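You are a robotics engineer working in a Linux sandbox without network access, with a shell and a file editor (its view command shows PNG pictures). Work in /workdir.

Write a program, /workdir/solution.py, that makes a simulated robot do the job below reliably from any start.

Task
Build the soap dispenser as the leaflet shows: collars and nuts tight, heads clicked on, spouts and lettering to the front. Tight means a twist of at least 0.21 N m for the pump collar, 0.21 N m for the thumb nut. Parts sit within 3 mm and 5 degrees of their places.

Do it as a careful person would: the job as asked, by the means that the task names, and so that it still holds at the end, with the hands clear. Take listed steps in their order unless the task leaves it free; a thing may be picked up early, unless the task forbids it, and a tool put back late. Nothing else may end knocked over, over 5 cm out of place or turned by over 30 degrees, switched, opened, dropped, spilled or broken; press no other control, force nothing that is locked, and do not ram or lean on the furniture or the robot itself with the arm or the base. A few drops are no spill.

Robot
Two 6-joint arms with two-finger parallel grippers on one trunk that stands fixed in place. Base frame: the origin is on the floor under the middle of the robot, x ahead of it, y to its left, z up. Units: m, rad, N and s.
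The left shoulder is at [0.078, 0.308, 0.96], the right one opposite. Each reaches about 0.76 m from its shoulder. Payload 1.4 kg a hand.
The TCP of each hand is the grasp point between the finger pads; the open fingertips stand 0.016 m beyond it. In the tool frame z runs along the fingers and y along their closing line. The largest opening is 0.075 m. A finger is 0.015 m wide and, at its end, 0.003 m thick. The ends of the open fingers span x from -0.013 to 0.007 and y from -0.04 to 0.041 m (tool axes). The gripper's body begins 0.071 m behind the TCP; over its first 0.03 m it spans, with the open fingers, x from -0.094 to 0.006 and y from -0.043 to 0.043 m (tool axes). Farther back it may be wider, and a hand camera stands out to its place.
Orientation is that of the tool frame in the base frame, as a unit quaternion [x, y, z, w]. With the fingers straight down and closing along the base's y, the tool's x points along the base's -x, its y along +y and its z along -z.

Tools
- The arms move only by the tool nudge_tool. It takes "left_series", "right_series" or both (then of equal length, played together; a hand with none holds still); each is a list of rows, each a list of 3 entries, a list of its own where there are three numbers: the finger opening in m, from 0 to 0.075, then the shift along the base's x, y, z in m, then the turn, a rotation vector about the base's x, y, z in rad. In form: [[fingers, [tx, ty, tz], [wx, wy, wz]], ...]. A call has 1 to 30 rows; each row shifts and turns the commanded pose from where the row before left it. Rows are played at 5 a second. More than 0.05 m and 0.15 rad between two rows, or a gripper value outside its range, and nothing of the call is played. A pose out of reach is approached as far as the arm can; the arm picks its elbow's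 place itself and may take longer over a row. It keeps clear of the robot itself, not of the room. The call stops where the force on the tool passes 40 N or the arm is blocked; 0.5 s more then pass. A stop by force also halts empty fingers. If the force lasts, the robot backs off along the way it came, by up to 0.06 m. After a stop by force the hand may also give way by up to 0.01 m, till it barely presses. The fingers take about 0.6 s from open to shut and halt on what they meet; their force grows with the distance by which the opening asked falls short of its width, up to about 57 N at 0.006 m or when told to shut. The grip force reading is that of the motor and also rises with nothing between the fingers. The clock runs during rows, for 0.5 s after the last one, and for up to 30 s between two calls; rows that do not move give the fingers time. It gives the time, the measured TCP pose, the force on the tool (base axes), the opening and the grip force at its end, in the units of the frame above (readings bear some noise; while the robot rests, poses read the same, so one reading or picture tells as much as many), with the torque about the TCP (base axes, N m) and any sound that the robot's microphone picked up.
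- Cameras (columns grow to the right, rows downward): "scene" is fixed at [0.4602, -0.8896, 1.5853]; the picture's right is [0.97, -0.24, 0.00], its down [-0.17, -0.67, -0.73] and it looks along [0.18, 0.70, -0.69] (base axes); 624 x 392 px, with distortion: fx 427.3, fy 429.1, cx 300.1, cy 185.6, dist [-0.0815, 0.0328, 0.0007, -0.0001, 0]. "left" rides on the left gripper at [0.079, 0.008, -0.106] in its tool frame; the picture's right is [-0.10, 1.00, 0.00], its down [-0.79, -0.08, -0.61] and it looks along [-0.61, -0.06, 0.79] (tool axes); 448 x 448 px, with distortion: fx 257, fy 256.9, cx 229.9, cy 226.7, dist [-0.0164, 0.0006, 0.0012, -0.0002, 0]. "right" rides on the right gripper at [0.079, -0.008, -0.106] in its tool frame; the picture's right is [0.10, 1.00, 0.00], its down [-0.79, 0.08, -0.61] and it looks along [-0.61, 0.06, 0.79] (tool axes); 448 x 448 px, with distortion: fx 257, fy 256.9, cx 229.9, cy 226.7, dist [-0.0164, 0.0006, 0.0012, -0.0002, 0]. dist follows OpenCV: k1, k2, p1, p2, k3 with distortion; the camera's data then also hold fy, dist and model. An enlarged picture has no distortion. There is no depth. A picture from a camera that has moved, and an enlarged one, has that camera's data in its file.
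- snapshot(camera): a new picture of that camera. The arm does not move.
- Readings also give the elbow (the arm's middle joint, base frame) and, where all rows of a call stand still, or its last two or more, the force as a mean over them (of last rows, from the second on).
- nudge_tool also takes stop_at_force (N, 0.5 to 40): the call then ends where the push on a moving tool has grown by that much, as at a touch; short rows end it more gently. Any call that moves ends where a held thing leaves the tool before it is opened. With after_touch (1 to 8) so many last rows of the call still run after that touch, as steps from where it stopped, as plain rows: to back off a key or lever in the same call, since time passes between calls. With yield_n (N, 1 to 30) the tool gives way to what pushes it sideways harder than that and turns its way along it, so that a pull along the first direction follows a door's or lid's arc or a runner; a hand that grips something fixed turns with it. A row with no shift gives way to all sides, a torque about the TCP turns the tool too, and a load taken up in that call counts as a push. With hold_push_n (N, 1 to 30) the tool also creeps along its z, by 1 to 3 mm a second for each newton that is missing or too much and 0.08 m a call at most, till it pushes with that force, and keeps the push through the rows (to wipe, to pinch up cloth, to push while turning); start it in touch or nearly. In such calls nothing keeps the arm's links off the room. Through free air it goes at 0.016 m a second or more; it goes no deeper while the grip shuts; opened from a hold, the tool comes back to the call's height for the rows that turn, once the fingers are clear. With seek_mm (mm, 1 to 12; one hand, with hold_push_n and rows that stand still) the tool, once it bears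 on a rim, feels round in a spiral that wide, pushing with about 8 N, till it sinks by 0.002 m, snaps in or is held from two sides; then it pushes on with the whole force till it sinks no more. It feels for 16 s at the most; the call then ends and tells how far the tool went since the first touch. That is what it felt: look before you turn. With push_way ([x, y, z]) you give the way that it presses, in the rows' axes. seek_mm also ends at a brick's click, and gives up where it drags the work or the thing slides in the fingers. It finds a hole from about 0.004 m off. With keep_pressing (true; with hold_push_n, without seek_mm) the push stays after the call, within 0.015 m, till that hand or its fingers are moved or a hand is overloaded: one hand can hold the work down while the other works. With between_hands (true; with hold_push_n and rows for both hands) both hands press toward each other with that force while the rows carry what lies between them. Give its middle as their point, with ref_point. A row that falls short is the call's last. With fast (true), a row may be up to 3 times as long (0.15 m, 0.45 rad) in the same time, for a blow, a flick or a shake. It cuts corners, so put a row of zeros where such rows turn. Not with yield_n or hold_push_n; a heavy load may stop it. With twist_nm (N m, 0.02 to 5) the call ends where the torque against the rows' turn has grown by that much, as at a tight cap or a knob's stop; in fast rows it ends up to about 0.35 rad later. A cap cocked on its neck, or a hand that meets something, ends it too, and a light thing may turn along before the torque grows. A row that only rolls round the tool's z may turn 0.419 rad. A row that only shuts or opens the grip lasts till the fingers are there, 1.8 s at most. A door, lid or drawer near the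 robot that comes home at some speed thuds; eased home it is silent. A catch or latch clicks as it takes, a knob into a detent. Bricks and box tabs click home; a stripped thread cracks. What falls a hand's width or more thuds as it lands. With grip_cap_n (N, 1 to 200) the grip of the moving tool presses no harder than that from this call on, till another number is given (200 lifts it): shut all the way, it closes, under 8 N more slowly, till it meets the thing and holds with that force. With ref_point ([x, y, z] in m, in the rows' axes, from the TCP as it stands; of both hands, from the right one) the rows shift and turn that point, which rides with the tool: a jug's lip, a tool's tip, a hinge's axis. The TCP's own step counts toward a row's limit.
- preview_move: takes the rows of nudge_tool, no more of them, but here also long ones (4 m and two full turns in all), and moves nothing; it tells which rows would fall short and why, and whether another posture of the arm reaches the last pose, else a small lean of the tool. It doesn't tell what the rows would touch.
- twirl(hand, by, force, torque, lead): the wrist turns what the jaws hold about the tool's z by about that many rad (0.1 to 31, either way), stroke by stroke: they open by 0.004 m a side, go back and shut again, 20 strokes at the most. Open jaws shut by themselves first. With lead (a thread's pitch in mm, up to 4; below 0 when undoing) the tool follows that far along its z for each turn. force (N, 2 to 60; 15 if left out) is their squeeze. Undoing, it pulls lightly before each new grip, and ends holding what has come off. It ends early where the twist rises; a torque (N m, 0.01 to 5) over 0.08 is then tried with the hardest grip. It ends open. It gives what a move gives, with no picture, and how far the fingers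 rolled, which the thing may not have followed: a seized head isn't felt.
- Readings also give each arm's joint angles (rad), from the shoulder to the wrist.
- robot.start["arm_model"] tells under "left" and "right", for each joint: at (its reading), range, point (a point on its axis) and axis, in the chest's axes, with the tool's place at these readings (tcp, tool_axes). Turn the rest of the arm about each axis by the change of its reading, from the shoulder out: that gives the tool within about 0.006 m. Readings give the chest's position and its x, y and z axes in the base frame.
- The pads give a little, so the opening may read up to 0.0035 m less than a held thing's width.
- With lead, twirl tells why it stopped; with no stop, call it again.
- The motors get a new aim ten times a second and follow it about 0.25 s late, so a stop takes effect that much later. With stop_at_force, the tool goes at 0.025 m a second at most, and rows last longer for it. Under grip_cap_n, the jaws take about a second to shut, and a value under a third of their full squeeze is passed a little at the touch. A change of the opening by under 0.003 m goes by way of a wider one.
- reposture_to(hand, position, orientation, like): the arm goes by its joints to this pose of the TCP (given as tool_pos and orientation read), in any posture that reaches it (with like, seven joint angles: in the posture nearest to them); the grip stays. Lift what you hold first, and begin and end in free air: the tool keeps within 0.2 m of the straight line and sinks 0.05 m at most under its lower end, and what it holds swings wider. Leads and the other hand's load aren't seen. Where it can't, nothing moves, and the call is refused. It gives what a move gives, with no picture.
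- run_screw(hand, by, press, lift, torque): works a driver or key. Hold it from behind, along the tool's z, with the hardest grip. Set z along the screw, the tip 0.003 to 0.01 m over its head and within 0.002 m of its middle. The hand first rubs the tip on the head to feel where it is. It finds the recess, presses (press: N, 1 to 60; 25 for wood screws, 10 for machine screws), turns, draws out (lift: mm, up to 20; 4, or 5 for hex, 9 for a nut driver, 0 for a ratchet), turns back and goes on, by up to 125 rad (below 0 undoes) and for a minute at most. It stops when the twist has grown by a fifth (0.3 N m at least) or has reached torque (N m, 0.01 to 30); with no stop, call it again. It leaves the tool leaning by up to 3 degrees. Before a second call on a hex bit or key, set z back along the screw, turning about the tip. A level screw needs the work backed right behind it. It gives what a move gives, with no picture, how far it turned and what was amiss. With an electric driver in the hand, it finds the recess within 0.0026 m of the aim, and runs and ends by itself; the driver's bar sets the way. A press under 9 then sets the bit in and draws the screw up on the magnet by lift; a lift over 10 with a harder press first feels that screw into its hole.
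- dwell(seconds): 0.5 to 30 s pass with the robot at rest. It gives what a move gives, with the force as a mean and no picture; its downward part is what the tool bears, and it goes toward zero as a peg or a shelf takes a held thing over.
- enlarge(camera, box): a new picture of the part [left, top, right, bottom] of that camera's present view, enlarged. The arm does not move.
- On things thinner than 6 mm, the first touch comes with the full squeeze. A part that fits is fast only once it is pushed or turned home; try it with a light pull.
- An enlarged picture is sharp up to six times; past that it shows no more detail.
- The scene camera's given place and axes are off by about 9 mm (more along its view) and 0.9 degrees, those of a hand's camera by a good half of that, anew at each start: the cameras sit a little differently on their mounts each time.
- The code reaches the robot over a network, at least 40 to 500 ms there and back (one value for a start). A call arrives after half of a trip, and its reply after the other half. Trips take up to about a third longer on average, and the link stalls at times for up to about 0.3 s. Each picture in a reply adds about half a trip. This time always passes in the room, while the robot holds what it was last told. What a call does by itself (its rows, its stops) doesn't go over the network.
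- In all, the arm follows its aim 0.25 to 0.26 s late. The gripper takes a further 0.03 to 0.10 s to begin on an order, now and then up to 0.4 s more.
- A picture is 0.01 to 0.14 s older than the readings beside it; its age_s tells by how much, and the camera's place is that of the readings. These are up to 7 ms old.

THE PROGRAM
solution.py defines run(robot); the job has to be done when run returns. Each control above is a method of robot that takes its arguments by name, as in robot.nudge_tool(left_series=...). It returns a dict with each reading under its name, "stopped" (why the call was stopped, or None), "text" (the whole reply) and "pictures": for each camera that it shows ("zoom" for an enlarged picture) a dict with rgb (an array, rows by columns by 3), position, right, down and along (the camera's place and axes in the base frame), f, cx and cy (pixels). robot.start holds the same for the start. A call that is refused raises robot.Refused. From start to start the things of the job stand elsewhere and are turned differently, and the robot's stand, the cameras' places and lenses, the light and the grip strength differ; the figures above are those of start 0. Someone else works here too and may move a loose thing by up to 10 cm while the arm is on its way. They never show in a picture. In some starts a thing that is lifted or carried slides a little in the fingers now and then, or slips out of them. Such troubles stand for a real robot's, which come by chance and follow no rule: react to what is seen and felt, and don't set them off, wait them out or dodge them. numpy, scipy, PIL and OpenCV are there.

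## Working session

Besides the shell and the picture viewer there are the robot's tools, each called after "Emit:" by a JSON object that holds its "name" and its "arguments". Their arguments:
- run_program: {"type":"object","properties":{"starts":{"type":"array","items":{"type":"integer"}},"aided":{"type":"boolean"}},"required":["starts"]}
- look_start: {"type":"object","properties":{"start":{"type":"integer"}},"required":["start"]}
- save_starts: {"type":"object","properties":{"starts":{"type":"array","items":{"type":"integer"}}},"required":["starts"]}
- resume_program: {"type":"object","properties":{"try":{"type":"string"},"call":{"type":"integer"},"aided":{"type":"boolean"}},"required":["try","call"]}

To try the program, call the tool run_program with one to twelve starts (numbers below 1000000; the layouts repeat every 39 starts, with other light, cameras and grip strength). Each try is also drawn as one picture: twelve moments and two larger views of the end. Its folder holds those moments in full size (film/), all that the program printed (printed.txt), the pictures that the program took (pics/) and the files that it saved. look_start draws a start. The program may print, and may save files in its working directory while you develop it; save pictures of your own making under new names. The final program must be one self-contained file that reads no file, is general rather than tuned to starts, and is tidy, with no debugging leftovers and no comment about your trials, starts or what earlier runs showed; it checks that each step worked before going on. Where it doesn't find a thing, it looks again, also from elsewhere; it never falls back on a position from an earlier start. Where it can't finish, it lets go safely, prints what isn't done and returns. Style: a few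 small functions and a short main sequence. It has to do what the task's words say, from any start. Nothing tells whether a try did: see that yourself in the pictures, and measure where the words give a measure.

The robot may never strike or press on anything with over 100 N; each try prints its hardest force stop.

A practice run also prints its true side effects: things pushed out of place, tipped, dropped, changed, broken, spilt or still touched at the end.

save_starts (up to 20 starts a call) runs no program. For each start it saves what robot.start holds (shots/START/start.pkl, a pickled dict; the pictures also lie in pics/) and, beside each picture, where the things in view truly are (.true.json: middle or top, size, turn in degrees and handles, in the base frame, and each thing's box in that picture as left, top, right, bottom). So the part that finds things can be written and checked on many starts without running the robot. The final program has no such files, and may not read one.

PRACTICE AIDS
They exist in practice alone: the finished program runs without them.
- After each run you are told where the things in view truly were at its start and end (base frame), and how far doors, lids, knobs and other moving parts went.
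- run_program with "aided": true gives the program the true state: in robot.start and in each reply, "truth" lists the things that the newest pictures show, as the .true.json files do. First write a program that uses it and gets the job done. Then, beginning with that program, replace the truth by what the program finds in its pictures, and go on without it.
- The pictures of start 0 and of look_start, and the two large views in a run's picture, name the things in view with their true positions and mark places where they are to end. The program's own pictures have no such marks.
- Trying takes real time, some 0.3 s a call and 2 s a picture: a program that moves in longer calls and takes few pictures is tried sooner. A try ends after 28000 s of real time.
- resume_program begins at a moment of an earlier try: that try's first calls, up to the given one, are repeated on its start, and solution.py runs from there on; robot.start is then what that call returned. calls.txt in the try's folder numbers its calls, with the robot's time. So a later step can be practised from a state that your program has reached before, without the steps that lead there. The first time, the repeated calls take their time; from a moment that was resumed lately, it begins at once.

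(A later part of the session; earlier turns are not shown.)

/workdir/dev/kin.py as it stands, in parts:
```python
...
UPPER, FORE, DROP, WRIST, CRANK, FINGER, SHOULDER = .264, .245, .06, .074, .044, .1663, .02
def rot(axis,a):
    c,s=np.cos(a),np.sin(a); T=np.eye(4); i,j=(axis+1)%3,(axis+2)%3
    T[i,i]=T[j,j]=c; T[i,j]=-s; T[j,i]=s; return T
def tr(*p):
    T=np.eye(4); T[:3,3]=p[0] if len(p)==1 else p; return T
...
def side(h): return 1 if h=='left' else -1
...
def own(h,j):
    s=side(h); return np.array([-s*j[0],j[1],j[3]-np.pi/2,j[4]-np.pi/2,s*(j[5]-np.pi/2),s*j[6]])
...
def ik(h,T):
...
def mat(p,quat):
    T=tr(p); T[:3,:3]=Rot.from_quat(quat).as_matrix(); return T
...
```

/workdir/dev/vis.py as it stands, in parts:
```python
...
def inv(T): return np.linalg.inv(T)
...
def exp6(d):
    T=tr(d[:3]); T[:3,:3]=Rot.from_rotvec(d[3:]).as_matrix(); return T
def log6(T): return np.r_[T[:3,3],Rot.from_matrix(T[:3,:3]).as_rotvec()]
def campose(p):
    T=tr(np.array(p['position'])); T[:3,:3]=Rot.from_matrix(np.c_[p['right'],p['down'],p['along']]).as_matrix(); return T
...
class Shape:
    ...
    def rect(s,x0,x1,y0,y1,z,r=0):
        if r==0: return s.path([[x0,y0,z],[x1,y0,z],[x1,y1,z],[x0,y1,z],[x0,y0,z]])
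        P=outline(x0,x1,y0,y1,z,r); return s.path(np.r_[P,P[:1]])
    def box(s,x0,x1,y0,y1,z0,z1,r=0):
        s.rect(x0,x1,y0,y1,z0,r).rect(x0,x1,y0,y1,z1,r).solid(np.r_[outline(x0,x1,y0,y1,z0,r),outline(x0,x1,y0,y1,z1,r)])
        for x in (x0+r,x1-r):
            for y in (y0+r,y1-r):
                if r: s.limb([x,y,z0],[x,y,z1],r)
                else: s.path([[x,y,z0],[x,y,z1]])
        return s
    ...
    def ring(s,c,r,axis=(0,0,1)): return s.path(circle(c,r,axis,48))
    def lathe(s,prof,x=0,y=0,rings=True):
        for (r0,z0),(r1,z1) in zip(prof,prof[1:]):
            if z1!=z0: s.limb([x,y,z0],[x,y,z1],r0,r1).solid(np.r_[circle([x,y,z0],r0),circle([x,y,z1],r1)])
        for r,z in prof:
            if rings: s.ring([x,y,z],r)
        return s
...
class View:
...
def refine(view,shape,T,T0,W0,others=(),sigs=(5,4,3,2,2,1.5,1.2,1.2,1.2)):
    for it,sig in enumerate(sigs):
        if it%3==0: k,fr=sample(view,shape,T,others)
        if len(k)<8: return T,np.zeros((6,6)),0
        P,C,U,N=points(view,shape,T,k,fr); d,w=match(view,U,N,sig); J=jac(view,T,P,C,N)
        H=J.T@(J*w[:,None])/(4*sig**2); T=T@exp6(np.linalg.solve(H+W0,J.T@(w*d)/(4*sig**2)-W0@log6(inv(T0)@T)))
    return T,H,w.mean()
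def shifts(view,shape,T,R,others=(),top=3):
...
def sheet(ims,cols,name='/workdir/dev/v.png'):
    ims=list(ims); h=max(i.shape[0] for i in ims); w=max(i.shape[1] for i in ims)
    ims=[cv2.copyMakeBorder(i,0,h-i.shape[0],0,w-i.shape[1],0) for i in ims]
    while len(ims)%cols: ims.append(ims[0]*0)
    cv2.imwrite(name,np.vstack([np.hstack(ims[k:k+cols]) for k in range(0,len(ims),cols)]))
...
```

Emit:
{"name": "run_program", "arguments": {"starts": [18,10,6], "aided": true}}

```text
start 18: the program ran to its end; ended at 172 s after 124 calls; force stops 0; side effects: none; picture: runs/006_start18/film.png
truly, at the start (base frame, m): dispenser bracket middle [0.414, -0.134, 0.818], turned -92.0 degrees; shampoo plate middle [0.378, 0.175, 0.773], turned -90.0 degrees; shampoo refill middle [0.502, 0.404, 0.812], turned -124.0 degrees; pump insert middle [0.495, -0.373, 0.831], turned -90.0 degrees; conditioner plate middle [0.378, 0.085, 0.773], turned -90.0 degrees; conditioner refill middle [0.583, 0.133, 0.812], turned -157.0 degrees; pump insert middle [0.495, -0.435, 0.831], turned -90.0 degrees; body wash plate middle [0.378, 0.265, 0.773], turned -90.0 degrees; body wash refill middle [0.278, -0.014, 0.812], turned 169.0 degrees; pump insert middle [0.495, -0.497, 0.831], turned -90.0 degrees; lock bar middle [0.303, 0.175, 0.77], turned -90.0 degrees; pump collar middle [0.428, -0.365, 0.766], turned -90.0 degrees; pump head middle [0.357, -0.365, 0.768], turned -90.0 degrees; pump collar middle [0.428, -0.435, 0.766], turned -90.0 degrees; pump head middle [0.357, -0.435, 0.768], turned -90.0 degrees; pump collar middle [0.428, -0.505, 0.766], turned -90.0 degrees
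truly, at the end (base frame, m): dispenser bracket middle [0.414, -0.134, 0.818], turned -92.0 degrees; shampoo plate middle [0.378, 0.175, 0.773], turned -90.0 degrees; shampoo refill middle [0.502, 0.404, 0.812], turned -124.0 degrees; pump insert middle [0.495, -0.373, 0.831], turned -90.0 degrees; conditioner plate middle [0.378, 0.085, 0.773], turned -90.0 degrees; conditioner refill middle [0.583, 0.133, 0.812], turned -157.0 degrees; pump insert middle [0.495, -0.435, 0.831], turned -90.0 degrees; body wash plate middle [0.378, 0.265, 0.773], turned -90.0 degrees; body wash refill middle [0.278, -0.014, 0.812], turned 169.0 degrees; pump insert middle [0.495, -0.497, 0.831], turned -90.0 degrees; lock bar middle [0.303, 0.175, 0.77], turned -90.0 degrees; pump collar middle [0.428, -0.365, 0.766], turned -90.0 degrees; pump head middle [0.357, -0.365, 0.768], turned -90.0 degrees; pump collar middle [0.428, -0.435, 0.766], turned -90.0 degrees; pump head middle [0.357, -0.435, 0.768], turned -90.0 degrees; pump collar middle [0.428, -0.505, 0.766], turned -90.0 degrees

start 10: the program ran to its end; ended at 143 s after 124 calls; force stops 0; side effects: none; picture: runs/006_start10/film.png
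truly, at the start (base frame, m): dispenser bracket middle [0.404, -0.077, 0.818], turned -106.0 degrees; shampoo plate middle [0.478, 0.225, 0.773], turned -90.0 degrees; shampoo refill middle [0.54, 0.186, 0.82], turned 48.0 degrees; pump insert middle [0.595, -0.323, 0.831], turned -90.0 degrees; conditioner plate middle [0.478, 0.135, 0.773], turned -90.0 degrees; conditioner refill middle [0.7, 0.342, 0.812], turned -32.0 degrees; pump insert middle [0.595, -0.385, 0.831], turned -90.0 degrees; body wash plate middle [0.478, 0.315, 0.773], turned -90.0 degrees; body wash refill middle [0.652, 0.243, 0.812], turned 165.0 degrees; pump insert middle [0.595, -0.447, 0.831], turned -90.0 degrees; lock bar middle [0.403, 0.225, 0.77], turned -90.0 degrees; pump collar middle [0.528, -0.315, 0.766], turned -90.0 degrees; pump head middle [0.457, -0.315, 0.768], turned -90.0 degrees; pump collar middle [0.528, -0.385, 0.766], turned -90.0 degrees; pump head middle [0.457, -0.385, 0.768], turned -90.0 degrees; pump collar middle [0.528, -0.455, 0.766], turned -90.0 degrees
truly, at the end (base frame, m): dispenser bracket middle [0.404, -0.077, 0.818], turned -106.0 degrees; shampoo plate middle [0.478, 0.225, 0.773], turned -90.0 degrees; shampoo refill middle [0.54, 0.186, 0.82], turned 48.0 degrees; pump insert middle [0.595, -0.323, 0.831], turned -90.0 degrees; conditioner plate middle [0.478, 0.135, 0.773], turned -90.0 degrees; conditioner refill middle [0.7, 0.342, 0.812], turned -32.0 degrees; pump insert middle [0.595, -0.385, 0.831], turned -90.0 degrees; body wash plate middle [0.478, 0.315, 0.773], turned -90.0 degrees; body wash refill middle [0.652, 0.243, 0.812], turned 165.0 degrees; pump insert middle [0.595, -0.447, 0.831], turned -90.0 degrees; lock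 bar middle [0.403, 0.225, 0.77], turned -90.0 degrees; pump collar middle [0.528, -0.315, 0.766], turned -90.0 degrees; pump head middle [0.457, -0.315, 0.768], turned -90.0 degrees; pump collar middle [0.528, -0.385, 0.766], turned -90.0 degrees; pump head middle [0.457, -0.385, 0.768], turned -90.0 degrees; pump collar middle [0.528, -0.455, 0.766], turned -90.0 degrees

start 6: the program ran to its end; ended at 134 s after 124 calls; force stops 0; side effects: none; picture: runs/006_start6/film.png
truly, at the start (base frame, m): dispenser bracket middle [0.57, -0.098, 0.818], turned -75.0 degrees; shampoo plate middle [0.528, 0.225, 0.773], turned -90.0 degrees; shampoo refill middle [0.444, -0.151, 0.812], turned 82.0 degrees; pump insert middle [0.645, -0.323, 0.831], turned -90.0 degrees; conditioner plate middle [0.528, 0.135, 0.773], turned -90.0 degrees; conditioner refill middle [0.534, 0.432, 0.812], turned 39.0 degrees; pump insert middle [0.645, -0.385, 0.831], turned -90.0 degrees; body wash plate middle [0.528, 0.315, 0.773], turned -90.0 degrees; body wash refill middle [0.754, 0.196, 0.812], turned -50.0 degrees; pump insert middle [0.645, -0.447, 0.831], turned -90.0 degrees; lock bar middle [0.453, 0.225, 0.77], turned -90.0 degrees; pump collar middle [0.578, -0.315, 0.766], turned -90.0 degrees; pump head middle [0.507, -0.315, 0.768], turned -90.0 degrees; pump collar middle [0.578, -0.385, 0.766], turned -90.0 degrees; pump head middle [0.507, -0.385, 0.768], turned -90.0 degrees; pump collar middle [0.578, -0.455, 0.766], turned -90.0 degrees
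truly, at the end (base frame, m): dispenser bracket middle [0.57, -0.098, 0.818], turned -75.0 degrees; shampoo plate middle [0.528, 0.225, 0.773], turned -90.0 degrees; shampoo refill middle [0.444, -0.151, 0.812], turned 82.0 degrees; pump insert middle [0.645, -0.323, 0.831], turned -90.0 degrees; conditioner plate middle [0.528, 0.135, 0.773], turned -90.0 degrees; conditioner refill middle [0.534, 0.432, 0.812], turned 39.0 degrees; pump insert middle [0.645, -0.385, 0.831], turned -90.0 degrees; body wash plate middle [0.528, 0.315, 0.773], turned -90.0 degrees; body wash refill middle [0.754, 0.196, 0.812], turned -50.0 degrees; pump insert middle [0.645, -0.447, 0.831], turned -90.0 degrees; lock bar middle [0.453, 0.225, 0.77], turned -90.0 degrees; pump collar middle [0.578, -0.315, 0.766], turned -90.0 degrees; pump head middle [0.507, -0.315, 0.768], turned -90.0 degrees; pump collar middle [0.578, -0.385, 0.766], turned -90.0 degrees; pump head middle [0.507, -0.385, 0.768], turned -90.0 degrees; pump collar middle [0.578, -0.455, 0.766], turned -90.0 degrees
```

```bash
cd /workdir/dev; cat > shapes.py <<'E'
from vis import *
def bracket():
    s=Shape().box(-138,138,-43,28,0,28,5).box(-100,100,28,30.7,0,77.2)
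    for x in(-68,0,68):
        s.rect(x-24.9,x+24.9,-21.9,21.9,28).rect(x-22.9,x+22.9,-36.9,-31.1,28)
    for x in(-124,124): s.lathe([(7,28),(7,115.6),(4,115.6),(4,136)],x)
    for x in(-34.5,34.5): s.ring([x,28,62.6],2.5,(0,1,0))
    return s
E
cat > cal.py <<'E'
from shapes import *
import sys
BR=bracket()
for run in sys.argv[1:]:
    L=pickle.load(open(f'/workdir/runs/{run}/log.pkl','rb')); b=L[0]
    B=tr(*b['centre'][:2],.75)@rot(2,np.radians(b['yaw']))@tr(0,.006,0); out=[]; ims=[]; t0=time.time()
    for h in('left','right'):
        E=None
        for e in L[1:]:
            if e['cam']!=h or e['tag']!='bracket': continue
            v=View(e['pic']); C=campose(v.p); best=(None,None,0)
            for trial in range(3):
                T0=(np.eye(4) if E is None else E)@inv(C)@B
                c=[]
                for a in ((0,),(-.06,0,.06),np.arange(-.15,.16,.05))[trial]:
                    for sc in ((1,),(.96,1.04),(.92,1,1.08))[trial]:
                        T1=T0@rot(2,a); T1[:3,3]*=sc
                        c+=shifts(v,BR,T1,(24,40,60)[trial])
                for _,T in sorted(c,key=lambda r:-r[0])[:(2,5,10)[trial]]:
                    r=refine(v,BR,T,T0,np.diag(1/np.array([.02]*3+[.1]*3)**2),sigs=(6,5,4,4,3,3,2,2,1.5,1.2,1.2,1.2))
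                    if r[2]>best[2]: best=r
                if best[2]>.36: break
            T,H,sc=best
            if sc>.33: E=T@inv(inv(C)@B); out.append(dict(h=h,C=C,T=T,H=H,sc=sc,read=e['read'],cmd=e['cmd']))
            print('%.2f'%sc,end=' ',flush=True)
        print()
    print(time.time()-t0)
    pickle.dump((B,out),open(f'/workdir/runs/{run}/cal.pkl','wb'))
E
export OMP_NUM_THREADS=1; python3 cal.py 006_start18 006_start6 & python3 cal.py 006_start10 > o.txt; wait; cat o.txt
```

```text
0.50 0.50 0.41 0.45 0.45 0.44 0.44 0.56 0.45 0.44 0.44 0.44 0.43 0.45 0.57 0.49 0.41 0.54 0.45 0.47 0.40 0.46 0.47 0.41 0.42 0.42 
0.40 0.40 0.48 0.39 0.47 0.46 0.46 0.41 0.39 0.44 0.38 0.46 0.45 0.44 0.41 0.45 0.46 0.46 0.39 0.49 0.43 0.44 0.44 0.41 0.43 0.42 
30.24443793296814
0.48 0.40 0.41 0.43 0.39 0.40 0.42 0.40 0.43 0.39 0.45 0.39 0.36 0.39 0.35 0.43 0.37 0.44 0.42 0.43 0.44 0.44 0.45 0.43 0.43 0.46 
0.35 0.40 0.35 0.37 0.38 0.35 0.39 0.38 0.40 0.40 0.35 0.36 0.36 0.34 0.34 0.39 0.40 0.30 0.36 0.40 0.41 0.35 0.36 0.36 0.39 0.39 
92.25016617774963
0.45 0.56 0.42 0.54 0.45 0.43 0.40 0.36 0.42 0.44 0.52 0.49 0.47 0.39 0.43 0.41 0.44 0.46 0.51 0.51 0.43 0.57 0.50 0.46 0.45 0.50 
0.37 0.46 0.39 0.37 0.45 0.41 0.37 0.37 0.51 0.35 0.43 0.45 0.55 0.45 0.40 0.37 0.38 0.49 0.43 0.41 0.44 0.42 0.41 0.39 0.38 0.40 
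37.52386450767517
```

```bash
cd /workdir/dev; cat > cal2.py <<'E'
from shapes import *
from scipy.optimize import least_squares
np.set_printoptions(precision=1)
def frames(h,q,geo=np.zeros((6,6))):
    A=[tr(.06,.3*side(h),.96),tr(SHOULDER,0,0),tr(0,0,UPPER),tr(FORE,0,DROP),tr(0,0,-WRIST),np.eye(4)]; T=np.eye(4); F=[]
    for a,ax,qq,g in zip(A,AX,q,geo): T=T@a@exp6(g)@rot(ax,qq); F.append(T)
    return F,T@tr(-CRANK,0,-FINGER)@rot(1,np.pi)
AX=[2,1,1,1,0,2]
def grav(h,q):
    F,T=frames(h,q); M=[(1,1.3,[0,0,.13]),(2,1.,[.125,0,.05]),(3,.45,[0,0,-.05]),(4,.35,[0,0,-.01]),(5,.75,[0,0,-.08])]
    return np.array([sum(np.cross(app(F[k],c)-F[j][:3,3],[0,0,-9.8*m])@F[j][:3,AX[j]] for k,m,c in M if k>=j) for j in range(6)])
def mount(h):
    s=side(h); T=tr(.079,.008*s,-.106); T[:3,:3]=Rot.from_matrix(np.c_[[-.097*s,.995,0],[-.787,-.077*s,-.612],[-.609,-.06*s,.791]]).as_matrix(); return T
def load(run,h):
    B,O=pickle.load(open(f'/workdir/runs/{run}/cal.pkl','rb')); O=[o for o in O if o['h']==h]
    for o in O:
        o['Tr']=mat(o['read'][h+'_tool_pos'],o['read'][h+'_orientation']); o['qj']=own(h,o['read'][h+'_joint angles'])
    Mn=np.mean([log6(inv(mount(h))@inv(o['Tr'])@o['C']) for o in O],0); M=mount(h)@exp6(Mn)
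    for o in O:
        Tt=o['C']@inv(M); Tt[:3,3]=o['Tr'][:3,3]; o['q']=ik(h,Tt); o['g']=grav(h,o['q']); o['lag']=ik(h,o['cmd'])-o['q']
    return B,O,M
TERMS={'off':6,'mount':6,'B':3,'flex':6,'lash':6,'scale':6,'geo':36,'gs':6,'sin':12}
SD={'off':.05,'mount':np.array([.005]*3+[.01]*3),'B':np.array([.001,.001,.006]),'flex':.02,'lash':.02,'scale':.03,'geo':np.tile([.002]*3+[.01]*3,6),'gs':.02,'sin':.02}
def solve(h,B,O,M,use,show=True):
    def un(x):
        p={k:np.zeros(n) for k,n in TERMS.items()}; i=0
        for k in use: p[k]=x[i:i+TERMS[k]]; i+=TERMS[k]
        return p
    def err(p,o):
        q=o['q']; q=q+p['off']+p['flex']*o['g']+p['lash']*np.clip(o['lag']/np.array([.004,.008,.008,.008,.008,.008]),-1,1)+p['scale']*q+p['gs']*np.tanh(o['g']/.1)+p['sin'][:6]*np.sin(2*q)+p['sin'][6:]*np.cos(2*q)
        Tt=frames(h,q,p['geo'].reshape(6,6))[1]; b=p['B']
        Tm=B@exp6([b[0],b[1],0,0,0,b[2]])@inv(o['T'])@inv(M@exp6(p['mount']))
        return np.r_[Tm[:3,3]-Tt[:3,3],Rot.from_matrix(Tm[:3,:3]@Tt[:3,:3].T).as_rotvec()]
    sd=np.concatenate([SD[k]*np.ones(TERMS[k]) for k in use])
    f=lambda x:np.r_[np.concatenate([err(un(x),o)/([.001]*3+[.004]*3) for o in O]),x/sd]
    s=least_squares(f,sd*0,loss='soft_l1',f_scale=1.5,max_nfev=8); p=un(s.x); E=np.array([err(p,o) for o in O])
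    print(use[3:],'rms',np.sqrt((E**2).mean(0))*1e3)
    if show: print('     ',*[(k,p[k]*1e3) for k in use if k not in('geo','B')])
    return p,E
if __name__=='__main__':
  for run in('006_start18','006_start10'):
    for h in('left','right'):
        B,O,M=load(run,h); print(run,h)
        for ex in([],['flex'],['flex','lash'],['flex','gs'],['flex','scale'],['flex','geo']): solve(h,B,O,M,['off','mount','B']+ex,ex==['flex','lash'])
E
python3 cal2.py | sed 's/array//g'
```

```text
006_start18 left
[] rms [ 1.5  1.5  1.9 26.4 41.5  5.9]
['flex'] rms [ 1.4  2.   2.  51.  53.4 29.8]
['flex', 'lash'] rms [ 1.4  1.9  2.  51.6 53.2 30. ]
      ('off', ([-3.2, -0. , -0.4, -0.2,  1.9, -4.2])) ('mount', ([ 2.3,  2.8,  2.7, -0.2, -1.1,  4.1])) ('flex', ([-0. ,  0.3, -2.4, -0.1, -0.1, -0. ])) ('lash', ([-0.4, -1.3,  0. ,  0. ,  0.3, -0.2]))
['flex', 'gs'] rms [ 1.4  2.   2.  51.3 53.1 29.9]
['flex', 'scale'] rms [ 1.4  1.9  2.  51.1 53.6 28.5]
['flex', 'geo'] rms [ 1.4  1.9  2.1 29.4 45.9 18.9]
006_start18 right
[] rms [3.5 1.7 1.7 6.6 5.9 3.3]
['flex'] rms [ 3.3  2.2  1.9 25.7 18.5 37.5]
['flex', 'lash'] rms [ 2.9  2.   2.  25.7 19.2 37.9]
      ('off', ([-7.7,  0.7,  1. ,  4.2,  5.7, -9.6])) ('mount', ([ 4.4,  8.5, -0.4, -0.5, -1.5, 10.2])) ('flex', ([ 0. ,  0.5,  5.6,  1.3, -0.7,  0. ])) ('lash', ([-0.4, -1.8, -1. ,  2. ,  1.2, -0.3]))
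['flex', 'gs'] rms [ 3.1  2.2  1.9 25.8 18.  37.9]
['flex', 'scale'] rms [ 3.3  2.   1.9 25.7 18.  36.5]
['flex', 'geo'] rms [ 1.8  1.4  1.2 13.2 15.4 19.2]
006_start10 left
[] rms [ 1.7  2.1  3.6 19.2 12.6  7.9]
['flex'] rms [ 2.2  2.   3.4 21.  12.1 13.8]
['flex', 'lash'] rms [ 1.9  1.8  3.4 21.  12.1 14.1]
      ('off', ([3.5, 0.2, 0.5, 1.6, 3.4, 1.4])) ('mount', ([1.4, 4.4, 2.5, 0.3, 3. , 0.4])) ('flex', ([-0. ,  0.6,  3.2,  0.9, -0.4,  0. ])) ('lash', ([-2.3, -0.8,  0.6, -0.1,  0.9, -0.3]))
['flex', 'gs'] rms [ 2.1  2.   3.4 21.4 11.6 14.7]
['flex', 'scale'] rms [ 2.   2.1  3.4 20.8 12.  11.7]
['flex', 'geo'] rms [ 2.2  2.5  3.3 20.1 11.3 12.3]
006_start10 right
[] rms [1.1 0.9 1.5 4.7 8.4 5.4]
['flex'] rms [1.1 0.9 1.4 4.6 7.9 5.3]
['flex', 'lash'] rms [1.2 0.8 1.4 4.2 7.3 3.2]
      ('off', ([ -2.5,   0.3,   0. ,   2. ,  -0.2, -15.1])) ('mount', ([ 1.8,  1.8,  2.2,  0. , -4. , 13.1])) ('flex', ([-0. ,  0.8, -0.7,  5.7, -0.9,  0. ])) ('lash', ([-2. , -0.4, -1. , -2.7, -2. , -4.3]))
['flex', 'gs'] rms [1.1 0.9 1.4 4.8 8.1 4.9]
['flex', 'scale'] rms [1.2 1.  1.5 4.5 7.1 3.9]
['flex', 'geo'] rms [1.  0.8 1.2 4.5 7.8 3.8]
```

```bash
cd /workdir/dev; python3 - <<'E'
s=open('cal2.py').read()
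s=s.replace("""    s=least_squares(f,sd*0,loss='soft_l1',f_scale=1.5,max_nfev=8); p=un(s.x);""","""    x=sd*0
    for it in range(5):
        r=f(x)
        if it<2: J=np.array([(f(x+1e-6*d)-r)/1e-6 for d in np.eye(len(x))]).T
        w=np.ones(len(r)) if it<2 else np.r_[1/np.sqrt(1+(r[:-len(x)]/1.5)**2),np.ones(len(x))]
        x=x-np.linalg.solve(J.T@(J*w[:,None]),J.T@(w*r))
    p=un(x);""")
open('cal2.py','w').write(s)
E
python3 cal2.py | sed 's/array//g'
```

```text
006_start18 left
[] rms [1.5 1.2 2.3 3.2 3.9 3.8]
['flex'] rms [1.5 1.2 2.3 3.  4.1 3.5]
['flex', 'lash'] rms [1.4 1.2 2.2 3.3 4.3 3.2]
      ('off', ([-22.6,   7.6, -20. ,  -6.4,  46.1, -66. ])) ('mount', ([2.1, 4. , 3.8, 3.8, 5.6, 6.6])) ('flex', ([ 0. , -0.2,  1.5,  0.8,  9.6,  0. ])) ('lash', ([-1.7, -1.3,  0.2,  0.6,  0.3, -1.7]))
['flex', 'gs'] rms [1.5 1.2 2.3 3.  4.2 3.5]
['flex', 'scale'] rms [1.4 1.3 2.4 3.  3.8 3.4]
['flex', 'geo'] rms [1.2 1.1 1.4 3.1 3.4 2.9]
006_start18 right
[] rms [0.7 1.2 1.3 3.6 3.6 2.5]
['flex'] rms [0.6 1.2 1.2 3.5 3.7 2.7]
['flex', 'lash'] rms [0.6 1.2 1.3 3.3 3.4 2.2]
      ('off', ([-20.4,   4.9, -37.8,  40. ,  19.3, -72.2])) ('mount', ([3.7, 0.6, 2.8, 4.6, 1.6, 2.4])) ('flex', ([ 0. ,  0.1,  5.7,  0.2, -6.9,  0. ])) ('lash', ([-1.2, -1.7, -0. ,  0.6, -0.2, -2.2]))
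['flex', 'gs'] rms [0.6 1.3 1.2 3.2 3.7 2.6]
['flex', 'scale'] rms [0.7 1.3 1.2 3.3 3.6 2.3]
['flex', 'geo'] rms [0.5 1.  0.8 3.2 3.2 2.1]
006_start10 left
[] rms [ 1.7  1.9  3.7 19.4 10.4  7.9]
['flex'] rms [ 1.8  1.9  3.7 19.5 10.2  7.7]
['flex', 'lash'] rms [ 1.5  1.7  3.5 19.2 10.2  6.2]
      ('off', ([  0.7,  -5.5, -60.7,  37.1,  19.5,  17.7])) ('mount', ([ 0.9,  1.1,  5.3, -6.4,  4.8,  2.8])) ('flex', ([ 0. ,  1.6, 10.1, -5.7, 16.3,  0. ])) ('lash', ([-3.1, -2. ,  1.4, -1.5, -1.7, -5. ]))
['flex', 'gs'] rms [ 1.8  1.9  3.7 19.4 10.2  7.6]
['flex', 'scale'] rms [ 1.6  1.8  3.5 19.2 10.6  7.8]
['flex', 'geo'] rms [ 1.1  1.7  3.1 19.7  9.4  6.6]
006_start10 right
[] rms [1.1 0.9 1.5 4.7 8.4 5.4]
['flex'] rms [1.2 0.9 1.4 4.7 7.6 4.9]
['flex', 'lash'] rms [1.3 0.9 1.4 4.2 7.  3.2]
      ('off', ([ -1.4,  -1. ,  25.8,  -1.8,  -0.5, -29.2])) ('mount', ([0.5, 1.6, 2.3, 0.1, 2.8, 2.9])) ('flex', ([ 0. ,  0.9, -5.2, 14.7, -2.3,  0. ])) ('lash', ([-2. , -0.6, -1. , -2. , -2.3, -4.3]))
['flex', 'gs'] rms [1.2 0.8 1.4 4.9 7.6 4.7]
['flex', 'scale'] rms [1.2 0.9 1.4 4.6 6.8 3.9]
['flex', 'geo'] rms [1.  0.8 1.1 4.2 6.4 3. ]
```

```bash
cd /workdir/dev; cat > t.py <<'E'
from cal2 import *
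for run,h in(('006_start18','left'),('006_start10','left'),('006_start10','right')):
    B,O,M=load(run,h); p,E=solve(h,B,O,M,['off','mount','B','flex'])
    for o,e in list(zip(O,E))[:18]:
        print('%.2f'%o['sc'],e*1e3,np.sqrt(np.diag(np.linalg.inv(o['H'])))[3:]*1e3,np.degrees(o['q']).round().astype(int),(o['lag']*1e3).round().astype(int),((o['qj']-o['q'])*1e3).round().astype(int))
E
python3 t.py | sed 's/  */ /g'
```

```text
['flex'] rms [1.5 1.2 2.3 3. 4.1 3.5]
 ('off', array([-22.5, 13.8, -10.6, -6.3, 46. , -65.6])) ('mount', array([2.3, 4.4, 4.2, 3.2, 6.1, 6.9])) ('flex', array([ 0. , -0.8, 0.1, 0.1, 10.4, 0. ]))
0.50 [ 0.9 0.8 2.6 1. -0.3 -1.3] [3.2 2.8 1.4] [-40 24 1 -58 -16 -29] [ 0 27 -31 -12 -14 9] [-1 4 -8 12 0 0]
0.50 [-0.2 0.5 1.3 -2.2 -2.7 0.9] [2.3 2.2 1.3] [-39 40 -28 -27 -23 -62] [ 6 19 -15 15 -17 -13] [ 1 -4 9 -8 -1 5]
0.41 [ 1.4 1.2 -0.9 -1.3 -3.3 -4.2] [5.1 2.2 2.4] [-50 18 13 -70 2 9] [ -8 -26 9 -15 16 9] [ 1 4 -5 6 -3 -10]
0.45 [-1.9 0.8 0.3 1.6 2. 3.3] [5. 3.1 2.6] [-56 16 -10 -36 11 20] [ -4 -25 -1 15 17 11] [ 0 -10 16 -17 -2 -3]
0.45 [-1.4 -0.7 2.7 4.6 -2.5 1. ] [4.2 2.6 2.1] [-50 16 9 -61 -1 -15] [ 4 10 2 -14 -10 -15] [ 0 4 -6 6 3 6]
0.44 [-0. 1.2 -4.7 -2.2 -0.6 -2.2] [5.4 4.5 5.5] [-74 37 -33 -18 25 40] [ 1 23 -19 18 19 11] [ 1 -8 14 -14 -5 -10]
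0.44 [-1.6 -2.8 0.4 3.6 2.6 5. ] [5.1 4.3 3.3] [-59 30 -36 -16 24 30] [ -3 -17 -24 16 -13 -10] [-1 -2 5 -4 4 2]
0.56 [ 0.5 -0.7 0.7 -0.3 0.4 3. ] [2.5 2.8 1.3] [-42 49 -56 -12 -15 -37] [ 2 25 -26 22 -18 -16] [ 0 0 -2 0 4 6]
0.45 [ 1.6 -0.4 0.1 -1.8 6.4 6. ] [5.3 3.7 2.4] [-53 51 -57 -8 8 27] [-5 18 -2 4 15 10] [ 1 -2 2 -2 -2 -9]
0.44 [ 2.5 -0.6 -2.6 2.9 -3.7 -1.6] [5.9 3.8 5.3] [-67 23 7 -67 27 20] [ -2 -26 7 -17 19 -17] [ 1 6 -15 17 -4 0]
0.44 [ -3.8 0.2 -3.7 -3.1 -10. -6.7] [5.1 3.1 3.2] [-60 19 -8 -41 15 31] [ -1 -23 -4 13 -11 16] [ -3 -6 10 -11 9 -1]
0.44 [ 2.4 0.8 -1.6 -2.9 -4.4 -3.6] [5.1 4.1 5. ] [-66 22 0 -51 35 55] [-5 23 -1 -8 22 15] [ 1 3 -7 8 -5 -7]
0.43 [-2. -1.2 0.3 -1.7 2.7 1.2] [5.1 5.5 4.6] [-59 37 -45 -13 25 46] [ 1 10 12 5 -14 -9] [ -2 -17 31 -24 6 3]
0.45 [-0.6 -2. 0.1 3.9 1.3 5.7] [4.6 4.6 2.9] [-50 55 -63 -13 5 30] [ -2 -2 14 -1 -11 -7] [-4 -6 11 -6 11 10]
0.57 [ 0.1 -1.3 0.1 -0.8 0.2 1.5] [2.5 3. 1.2] [-39 41 -47 -11 -19 -47] [ 4 -22 -1 19 -15 -15] [ 0 4 -4 1 3 7]
0.49 [-0.8 -1.5 1.1 1.2 1.2 -2.9] [3.5 3.2 1.7] [-52 22 -23 -20 -5 -37] [ 7 -11 21 -23 12 12] [ 3 3 -5 5 -10 -8]
0.41 [ 0.3 -0.3 -0.8 0. -2.4 -3.3] [4.9 2.8 3.1] [-57 10 7 -54 5 18] [ -7 -24 14 -21 13 15] [ 1 4 -5 5 -1 -5]
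0.54 [-0.5 -0.1 2.9 3. 5.4 0.2] [4.6 4.8 1.9] [-42 22 -22 -35 -8 -28] [ -1 11 -3 7 -11 -10] [ -1 -7 13 -14 4 11]
['flex'] rms [ 1.8 1.9 3.7 19.5 10.2 7.7]
 ('off', array([ 1. , 0.3, -61.5, 32.4, 18.6, 16.9])) ('mount', array([ 1.1, 2.6, 5.5, -4.8, 5.3, 3.2])) ('flex', array([ 0. , 0.5, 11.8, -8. , 12.4, 0. ]))
0.45 [1.3 0.3 4.4 5.4 2.3 2.1] [5.9 3.3 2.1] [-35 14 12 -60 -17 -30] [ 2 15 18 -26 -11 14] [ 0 0 0 0 1 -1]
0.56 [ 1.4 0.5 2. -3.7 -3.4 6.7] [3.2 2.5 1.3] [-35 27 -9 -33 -24 -64] [ 6 16 -13 13 -10 -14] [ 0 -4 6 -4 2 4]
0.42 [ 1.7 0.7 -1.1 -1.7 -2. -6. ] [5.7 2.6 3.2] [-47 7 26 -72 2 8] [ -9 -21 13 -23 15 18] [ 1 3 -5 6 -3 -9]
0.54 [-0.6 0. 1.4 -0.9 -3.5 6.8] [3.4 3.1 1.3] [-39 29 -34 -9 -6 -50] [ 7 17 -12 17 -11 -17] [ 0 -5 8 -8 2 4]
0.45 [-1. 0.8 -2.6 -1.9 -3.9 -5.5] [5.5 3.9 3.6] [-54 5 3 -36 11 20] [ -8 -17 8 -14 15 21] [ 0 3 -3 1 0 -2]
0.43 [ 0. -0.2 0.6 -1.2 -1.5 0.7] [5.4 2.5 2.5] [-47 5 21 -63 -1 -15] [ 4 14 11 -21 -5 -15] [ 0 2 -3 2 2 4]
0.40 [ 2. 1. -1.6 -5.6 -3.4 -4.1] [5.6 3.6 3.2] [-60 37 -23 -35 28 56] [ -5 23 -22 26 20 23] [ 1 -1 3 -2 -1 -3]
0.36 [ 4.9 -7.6 -14.5 -97.6 46.3 -20.7] [5.9 9.3 2.2] [-48 44 -39 -22 -3 -51] [ 4 28 -23 19 -9 -18] [ 1 0 0 -1 0 4]
0.42 [ 0.4 1.6 -5.9 5. -4.4 -3.3] [5.7 4.5 5.8] [-73 27 -16 -22 25 43] [ -3 -23 8 -9 19 22] [ 1 1 -1 1 -1 -5]
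0.44 [-3.1 -2.7 -1.1 3.8 -3.3 2.7] [5.4 4.7 3.7] [-57 17 -18 -21 24 31] [ -1 -18 -14 19 -5 -6] [-2 1 1 -1 2 4]
0.52 [-0.2 -0.7 2. 4.5 1. 6.9] [4. 3.2 1.5] [-38 31 -25 -22 -15 -38] [ 3 17 -13 -11 -14 -17] [-1 -1 1 -1 3 5]
0.49 [ 2.3 -0.5 0.4 -3.4 9.8 -1.4] [5.7 7.4 3.8] [-47 36 -39 -13 12 61] [ -8 23 -16 19 14 20] [ 1 -1 1 -1 -2 -4]
0.47 [ 0.3 -0. -0.7 6.2 2.8 15.6] [4.7 4.3 3.3] [-50 35 -26 -21 10 29] [ -9 -27 6 -11 -5 -15] [ 1 1 -4 3 1 5]
0.39 [ 1.8 1.5 -4.2 4.5 -0.1 -2.3] [5.6 3.7 5.5] [-66 13 19 -69 28 22] [ -3 -22 7 -20 17 -16] [ 0 2 -4 7 -1 0]
0.43 [ -1.3 -1.5 -1.9 -5.4 -16.8 -7.5] [5.6 4.2 4.3] [-58 8 6 -44 15 32] [ 6 -14 -18 27 -9 17] [-2 -4 6 -6 4 -1]
0.41 [ 2.4 1.1 -2.1 -0.9 -0.8 -9.2] [5.7 4.6 5.4] [-65 12 12 -52 36 58] [ -4 17 11 -19 17 15] [ 0 1 -2 3 -3 -3]
0.44 [-3.3 -0.6 -0.8 -1.4 -3.2 0.2] [5.3 4.9 3.8] [-57 22 -22 -21 25 47] [ 2 6 5 11 -10 -11] [ -1 -13 21 -20 4 4]
0.46 [-0.8 -2.2 1.2 4.3 0.8 6. ] [4.6 4.4 2.9] [-47 34 -25 -28 5 30] [ 2 24 -29 -13 -10 -16] [-1 1 -1 2 4 3]
['flex'] rms [1.2 0.9 1.4 4.7 7.6 4.9]
 ('off', array([ -1.1, -0.2, 28.6, -0.4, 0.9, -28. ])) ('mount', array([ 0.6, 1.5, 2.9, -1.8, 2.3, 2.3])) ('flex', array([ 0. , 0.8, -6. , 19.1, 10.1, 0. ]))
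0.37 [ 0.2 -1.4 -4.1 -3.7 -4. 11.7] [5.8 3.6 5.3] [ 68 -13 36 -46 -41 -56] [ -9 -21 26 -35 -21 -10] [-1 0 0 -1 1 4]
0.46 [ 1.4 -0.6 -0.5 0.9 6.2 -2.1] [6.9 6.3 2.5] [ 28 -4 29 -55 18 43] [ -6 16 -24 -15 21 21] [ 1 -1 2 -2 -4 -6]
0.39 [ -1.1 -0.2 -2.7 -0.5 -11. 1.4] [5.8 4.9 4.2] [ 57 18 -16 -15 -31 -73] [ 5 16 -15 16 -22 -25] [ 1 -1 2 -2 -1 3]
0.37 [ 4. -1.7 -0.9 13.1 26.5 3. ] [4.8 2.7 2.3] [ 17 -5 35 -59 34 42] [-10 -16 12 -14 27 22] [ 1 -1 -1 1 -4 -6]
0.45 [-0.4 -0.1 -0.4 2.9 -1.7 -0. ] [6.3 5.2 4.2] [ 48 16 -3 -26 -13 -41] [ 2 15 -17 15 -18 -19] [ 0 -2 2 -2 0 2]
0.41 [-0.2 -0.1 -0.2 1.9 -2.1 -7.1] [3.4 3.3 1.5] [ 7 8 2 -28 22 30] [ -2 -22 13 -18 24 18] [ 0 -1 0 -1 -3 -7]
0.37 [-1.8 0.6 1.3 -2.2 -8.6 -1.2] [3.5 2.9 1.6] [ -1 -7 35 -51 40 66] [-11 -9 3 -8 27 24] [ 0 0 -1 1 -1 -3]
0.37 [ 0.1 -0.7 0.8 3.7 -8.7 0.9] [4.2 3.1 1.7] [ 12 1 15 -39 16 14] [ 2 15 -20 16 -14 -20] [-1 -3 4 -3 1 4]
0.51 [-0.7 0. 0.6 -2. -7. -5.5] [ 6.5 11.9 2.7] [ 34 35 -25 -24 2 33] [ -1 16 -14 14 -15 13] [-1 -2 2 -4 0 -2]
0.35 [ 0.7 0.2 1.1 -1.4 -0.5 1.7] [4.8 2.7 2. ] [ -1 -32 45 -51 26 26] [ -5 -5 10 -15 18 -21] [ 0 0 -2 1 -2 0]
0.43 [ 0.7 -0.8 -2.5 11.6 8.9 -7.3] [8.3 7.5 2. ] [ 19 31 -15 -25 18 30] [ -1 17 -27 19 -13 12] [-1 -1 2 -2 3 -1]
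0.45 [ 0.3 1.8 0.2 -5.5 7.4 2.6] [6.2 5.2 3.4] [ 39 5 8 -37 0 -8] [ -3 -16 13 -17 -13 -19] [0 0 0 1 2 6]
0.55 [-1.2 0.1 0.3 -3.9 -9.2 -9.4] [7.4 8.4 1.9] [ 25 26 -14 -27 10 41] [ -3 22 -29 21 20 21] [ 0 0 1 -2 -1 -5]
0.45 [-1.1 -0.8 -0.9 -7.3 2.7 -1.9] [3.1 2.5 1.6] [ 24 1 24 -46 20 56] [ -6 -11 9 -20 21 19] [ 1 3 -4 4 -1 -3]
0.40 [ 1.1 -0.3 -0.4 1.6 -1.5 -5.5] [3. 2.9 1.5] [ -8 1 26 -44 44 76] [-1 9 11 17 31 20] [ 2 -3 0 -2 -4 -5]
0.37 [ 1.8 0.7 0.4 -1. 7.1 7.9] [8.4 4.8 4.6] [ 39 0 31 -66 -10 -8] [ -1 -19 12 -20 -19 -19] [-2 -1 -1 -1 4 5]
0.38 [-0.1 0.5 1.7 -4.5 -2.4 -5. ] [2.9 2.6 1.7] [ -9 13 14 -28 42 90] [ -4 20 -22 20 25 23] [ 2 0 1 -3 -3 -9]
0.49 [-1.2 1.2 0.5 -1.9 3.4 5.4] [5.8 9.3 4.3] [ 40 28 -21 -20 -5 0] [ -5 16 -10 8 -17 -18] [-1 -1 4 -3 1 2]
```

```bash
cd /workdir/dev; python3 - <<'E'
s=open('cal2.py').read()
s=s.replace("""    Mn=np.mean([log6(inv(mount(h))@inv(o['Tr'])@o['C']) for o in O],0); M=mount(h)@exp6(Mn)""","""    Mn=np.median([log6(inv(mount(h))@inv(o['Tr'])@o['C']) for o in O],0); M=mount(h)@exp6(Mn)
    if VERB: print(np.array([log6(inv(M)@inv(o['Tr'])@o['C']) for o in O[:8]])*1e3)""")
s=s.replace("Tt[:3,3]=o['Tr'][:3,3]; ","").replace("AX=[2,1,1,1,0,2]","AX=[2,1,1,1,0,2];VERB=False")
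s=s.replace("""err(un(x),o)/([.001]*3+[.004]*3)""","""o['W']@err(un(x),o)""")
s=s.replace("""        return np.r_[Tm[:3,3]-Tt[:3,3],Rot.from_matrix(Tm[:3,:3]@Tt[:3,:3].T).as_rotvec()]""","""        Bp=inv(Tt@M@exp6(p['mount']))@B@exp6([b[0],b[1],0,0,0,b[2]]); return log6(inv(o['T'])@Bp)""")
s=s.replace("o['g']=grav","o['W']=np.linalg.cholesky(inv(inv(o['H'])*.5+np.diag([.0005]*3+[.002]*3)**2)).T; o['g']=grav")
open('cal2.py','w').write(s)
E
cat > t.py <<'E'
import cal2
from cal2 import *
cal2.VERB=True; load('006_start18','left'); cal2.VERB=False
for run in('006_start18','006_start10','006_start6'):
  for h in('left','right'):
    B,O,M=load(run,h); p,E=solve(h,B,O,M,['off','mount','B','flex'],False); O=[o for o,e in zip(O,E) if np.abs(e[3:]).max()<.03]; print(run,h,len(O))
    for ex in([],['flex'],['flex','lash'],['flex','lash','gs'],['flex','lash','scale'],['flex','lash','geo']): solve(h,B,O,M,['off','mount','B']+ex,ex==['flex','lash'])
E
python3 t.py | sed 's/  */ /g;s/array//g'
```

```text
[[ 0.7 -0. 1.1 -5.1 0.3 4.8]
 [ 0.5 0.3 -0.8 2.3 -5.2 -0. ]
 [-0.8 -0.3 1.3 -4.8 4. -5.9]
 [ 0.3 -0.2 -1.6 11.1 0.1 1. ]
 [ 0.4 -0.1 1.1 -6.5 -4. 3.7]
 [-0.9 -0.5 -0.2 2.6 8.8 -2.4]
 [-0.3 0.2 -0.1 3.5 -4.1 0.4]
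 [ 1. 0. 0.1 -0.9 -7.5 1.4]]
['flex'] rms [0.9 1.2 1.5 6.8 3.6 3.3]
006_start18 left 26
[] rms [0.9 1.3 1.5 6.6 3.7 3.8]
['flex'] rms [0.9 1.2 1.5 6.8 3.6 3.3]
['flex', 'lash'] rms [0.6 1. 1.2 7.6 3.7 2.8]
 ('off', ([-15.7, -4.6, -23.2, -10.2, 37.1, -72.8])) ('mount', ([1.3, 4.8, 4.7, 5.3, 5.5, 7.3])) ('flex', ([ 0. , 0.8, 3. , 3.2, 12.2, 0. ])) ('lash', ([-2.8, -1. , 0.2, -0.9, -1.6, -1.7]))
['flex', 'lash', 'gs'] rms [0.6 1. 1.2 7.6 3.7 2.8]
['flex', 'lash', 'scale'] rms [0.6 1. 1.2 7.6 3.8 2.9]
['flex', 'lash', 'geo'] rms [0.4 0.7 0.7 3.8 3.4 2. ]
['flex'] rms [0.7 0.9 0.8 4.2 3.9 2.4]
006_start18 right 26
[] rms [0.8 1. 0.8 4.7 4. 2.5]
['flex'] rms [0.7 0.9 0.8 4.2 3.9 2.4]
['flex', 'lash'] rms [0.7 0.8 0.8 4.3 3.6 1.9]
 ('off', ([-23.3, 5.1, -27.1, 39.3, 21.7, -71.6])) ('mount', ([4.6, 0.9, 2.3, 2.2, 1. , 1.5])) ('flex', ([0. , 0.2, 3.9, 3.2, 1.6, 0. ])) ('lash', ([-1.4, -0.9, -0.1, -1.1, -0.6, -1.7]))
['flex', 'lash', 'gs'] rms [0.6 0.6 0.8 4.3 3.6 2. ]
['flex', 'lash', 'scale'] rms [0.7 0.7 0.8 4.1 3.5 1.7]
['flex', 'lash', 'geo'] rms [0.6 0.5 0.4 3.5 3. 1.6]
['flex'] rms [ 5.4 1.6 2.7 7.7 20.7 7.7]
006_start10 left 25
[] rms [1.6 1.6 1.7 6.9 4.9 6.8]
['flex'] rms [1.6 1.6 1.6 7.1 4.8 6.6]
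['flex', 'lash'] rms [0.9 1.2 1.2 7.2 4.4 4.3]
 ('off', ([ 7.4, 0.7, -29.7, 36.2, 10.8, 10.1])) ('mount', ([-0.3, 1.5, 5.4, -4.4, 6.5, 4.8])) ('flex', ([ 0. , 0.8, 4.4, -1.9, 7.7, 0. ])) ('lash', ([-3.4, -1.2, 1. , -2.4, -3.6, -4.9]))
['flex', 'lash', 'gs'] rms [0.9 1.2 1.2 7.2 4.4 4.3]
['flex', 'lash', 'scale'] rms [0.8 1.2 1.2 7.6 4.5 3.8]
['flex', 'lash', 'geo'] rms [0.5 1. 0.6 4.6 3. 2.1]
['flex'] rms [0.8 1.2 1. 8.8 4.3 4.6]
006_start10 right 26
[] rms [0.9 1.4 1.2 9.6 4.8 5.3]
['flex'] rms [0.8 1.2 1. 8.8 4.3 4.6]
['flex', 'lash'] rms [0.7 0.9 1. 8.6 4.2 3. ]
 ('off', ([ -7.6, -4.7, 6.6, 2.1, 4.7, -31.4])) ('mount', ([ 2.8, 1.6, 3.3, -1.7, 0.1, -0.1])) ('flex', ([ 0. , 1.3, -1.9, 12.7, 12.9, 0. ])) ('lash', ([-2.8, 0.4, 0.2, -2.1, -2.5, -3.7]))
['flex', 'lash', 'gs'] rms [0.7 0.8 1. 8.7 4.3 2.9]
['flex', 'lash', 'scale'] rms [0.7 0.9 0.9 8.5 4.1 2.9]
['flex', 'lash', 'geo'] rms [0.6 0.8 0.9 7.3 3.7 2.1]
['flex'] rms [1.2 1.5 1.1 6.8 4. 4. ]
006_start6 left 26
[] rms [1.3 1.5 1.3 6.1 4.2 5.9]
['flex'] rms [1.2 1.5 1.1 6.8 4. 4. ]
['flex', 'lash'] rms [0.9 0.8 1. 6.6 3.6 3.3]
 ('off', ([ -0.2, -10.5, 3.7, -14.7, -7.3, 9.1])) ('mount', ([-2.9, 4.6, -2.8, 6.2, -0.2, 1.3])) ('flex', ([ 0. , 0.6, 0.4, 2.6, 12.7, 0. ])) ('lash', ([-4.3, -1.4, -0.5, -0.9, -2.8, -2.2]))
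['flex', 'lash', 'gs'] rms [0.7 0.8 1. 6.8 3.5 3.4]
['flex', 'lash', 'scale'] rms [0.8 0.9 1. 6.7 3.8 3.1]
['flex', 'lash', 'geo'] rms [0.7 0.6 0.7 3. 2.8 1.8]
['flex'] rms [1.1 0.9 1. 6.9 4.9 3.2]
006_start6 right 25
[] rms [1.1 0.9 1.1 6.7 5.3 3.5]
['flex'] rms [1.1 0.9 1. 6.9 4.9 3.2]
['flex', 'lash'] rms [0.9 0.9 1. 7. 4.5 3.2]
 ('off', ([ -7.3, -42.2, 10.2, -37.9, 29.1, 2.2])) ('mount', ([ 3.9, -2.2, -5.7, 10.8, 4.5, 1.1])) ('flex', ([ 0. , 2.1, 2.5, -0.9, 17.7, 0. ])) ('lash', ([-2.5, -1.1, -0.6, -0.8, -1.9, -1.4]))
['flex', 'lash', 'gs'] rms [0.8 0.9 1. 7. 4.4 3.4]
['flex', 'lash', 'scale'] rms [0.7 0.9 0.9 7.5 4.4 3.8]
['flex', 'lash', 'geo'] rms [0.7 0.5 0.5 3.7 2.3 2.1]
```

```bash
cd /workdir/dev; cat > t.py <<'E'
from cal2 import *
np.set_printoptions(precision=2)
def jacq(h,q):
    F,T=frames(h,q); return np.array([np.r_[np.cross(F[j][:3,AX[j]],T[:3,3]-F[j][:3,3]),F[j][:3,AX[j]]] for j in range(6)]).T
for run in('006_start18','006_start10','006_start6'):
  for h in('left','right'):
    B,O,M=load(run,h)
    tau=np.array([-jacq(h,o['qj']).T@np.r_[o['read'][h+'_force'],o['read'][h+'_ft_torque']] for o in O]); lag=np.array([ik(h,o['cmd'])-o['qj'] for o in O])
    c=np.array([np.polyfit(lag[:,j],tau[:,j],1) for j in range(6)])
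    print(c[:,0],c[:,1],(tau-lag*c[:,0]-c[:,1]).std(0),np.abs(tau).max(0))
ims=[]
for run in('006_start18','006_start10'):
    L=pickle.load(open(f'/workdir/runs/{run}/log.pkl','rb'))
    for e in L[1:]:
        if e['tag']=='finger': ims.append(np.clip(e['pic']['rgb'][::-1,::-1,::-1]*2.,0,255).astype(np.uint8)); print(e['read'][e['cam']+'_gripper_width'],e['pic']['f'],e['pic']['cx'],e['pic']['cy'],end='; ')
sheet([cv2.resize(ims[i][:300],None,fx=1.5,fy=1.5,interpolation=cv2.INTER_CUBIC) for i in (0,2,4,6)],2)
E
python3 t.py | sed 's/  */ /g;s/array//g'
```

```text
[ 35.31 -33.09 95.91 -46.66 3.38 4.93] [ 0.01 -0.5 -0.21 -0.37 0.02 0.02] [0.43 0.77 1.31 1.27 0.15 0.17] [0.98 2.09 3.04 2.56 0.45 0.43]
[ 31.63 -35.2 83.78 -45.4 -0.04 3.74] [ 0.05 -0.05 0.14 -0.09 -0.01 0.01] [0.35 0.46 0.54 0.76 0.14 0.11] [0.99 1.55 2.76 1.8 0.41 0.33]
[ 28.26 -30.43 104.11 -40.55 -0.26 6.53] [ 0. -0.11 0.15 -0.2 -0. -0.03] [0.36 0.76 0.8 1.11 0.17 0.16] [0.97 1.65 3.09 2.65 0.48 0.46]
[ 34.28 -34.97 89.52 -42.13 -0.72 3.81] [ 0.19 -0.12 -0.1 -0.22 0.02 -0.01] [0.37 0.43 0.66 0.83 0.11 0.13] [1.18 1.53 2.77 2.12 0.29 0.35]
[ 51.15 -33.94 87.43 -48.9 -1.24 6.24] [ 0.08 -0.4 -0.13 -0.49 0.03 0. ] [0.52 0.68 1.32 1.49 0.17 0.17] [1.23 2.19 3.3 2.94 0.48 0.44]
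[ 43.26 -29.64 87.88 -46.23 1.61 5.4 ] [-0.01 -0.32 -0.06 -0.43 0.02 0.02] [0.5 0.66 0.81 1.31 0.16 0.21] [1.34 2.33 3.39 2.87 0.48 0.54]
0.0749 250.6 230.3 228.2; 0.05 250.6 230.3 228.2; 0.0249 250.6 230.3 228.2; 0.0 250.6 230.3 228.2; 0.0748 250.6 230.3 228.2; 0.0499 250.6 230.3 228.2; 0.0251 250.6 230.3 228.2; 0.0 250.6 230.3 228.2; 0.0751 250.6 230.3 228.2; 0.05 250.6 230.3 228.2; 0.0249 250.6 230.3 228.2; 0.0001 250.6 230.3 228.2; 0.0748 250.6 230.3 228.2; 0.0498 250.6 230.3 228.2; 0.0251 250.6 230.3 228.2; 0.0 250.6 230.3 228.2; 
```

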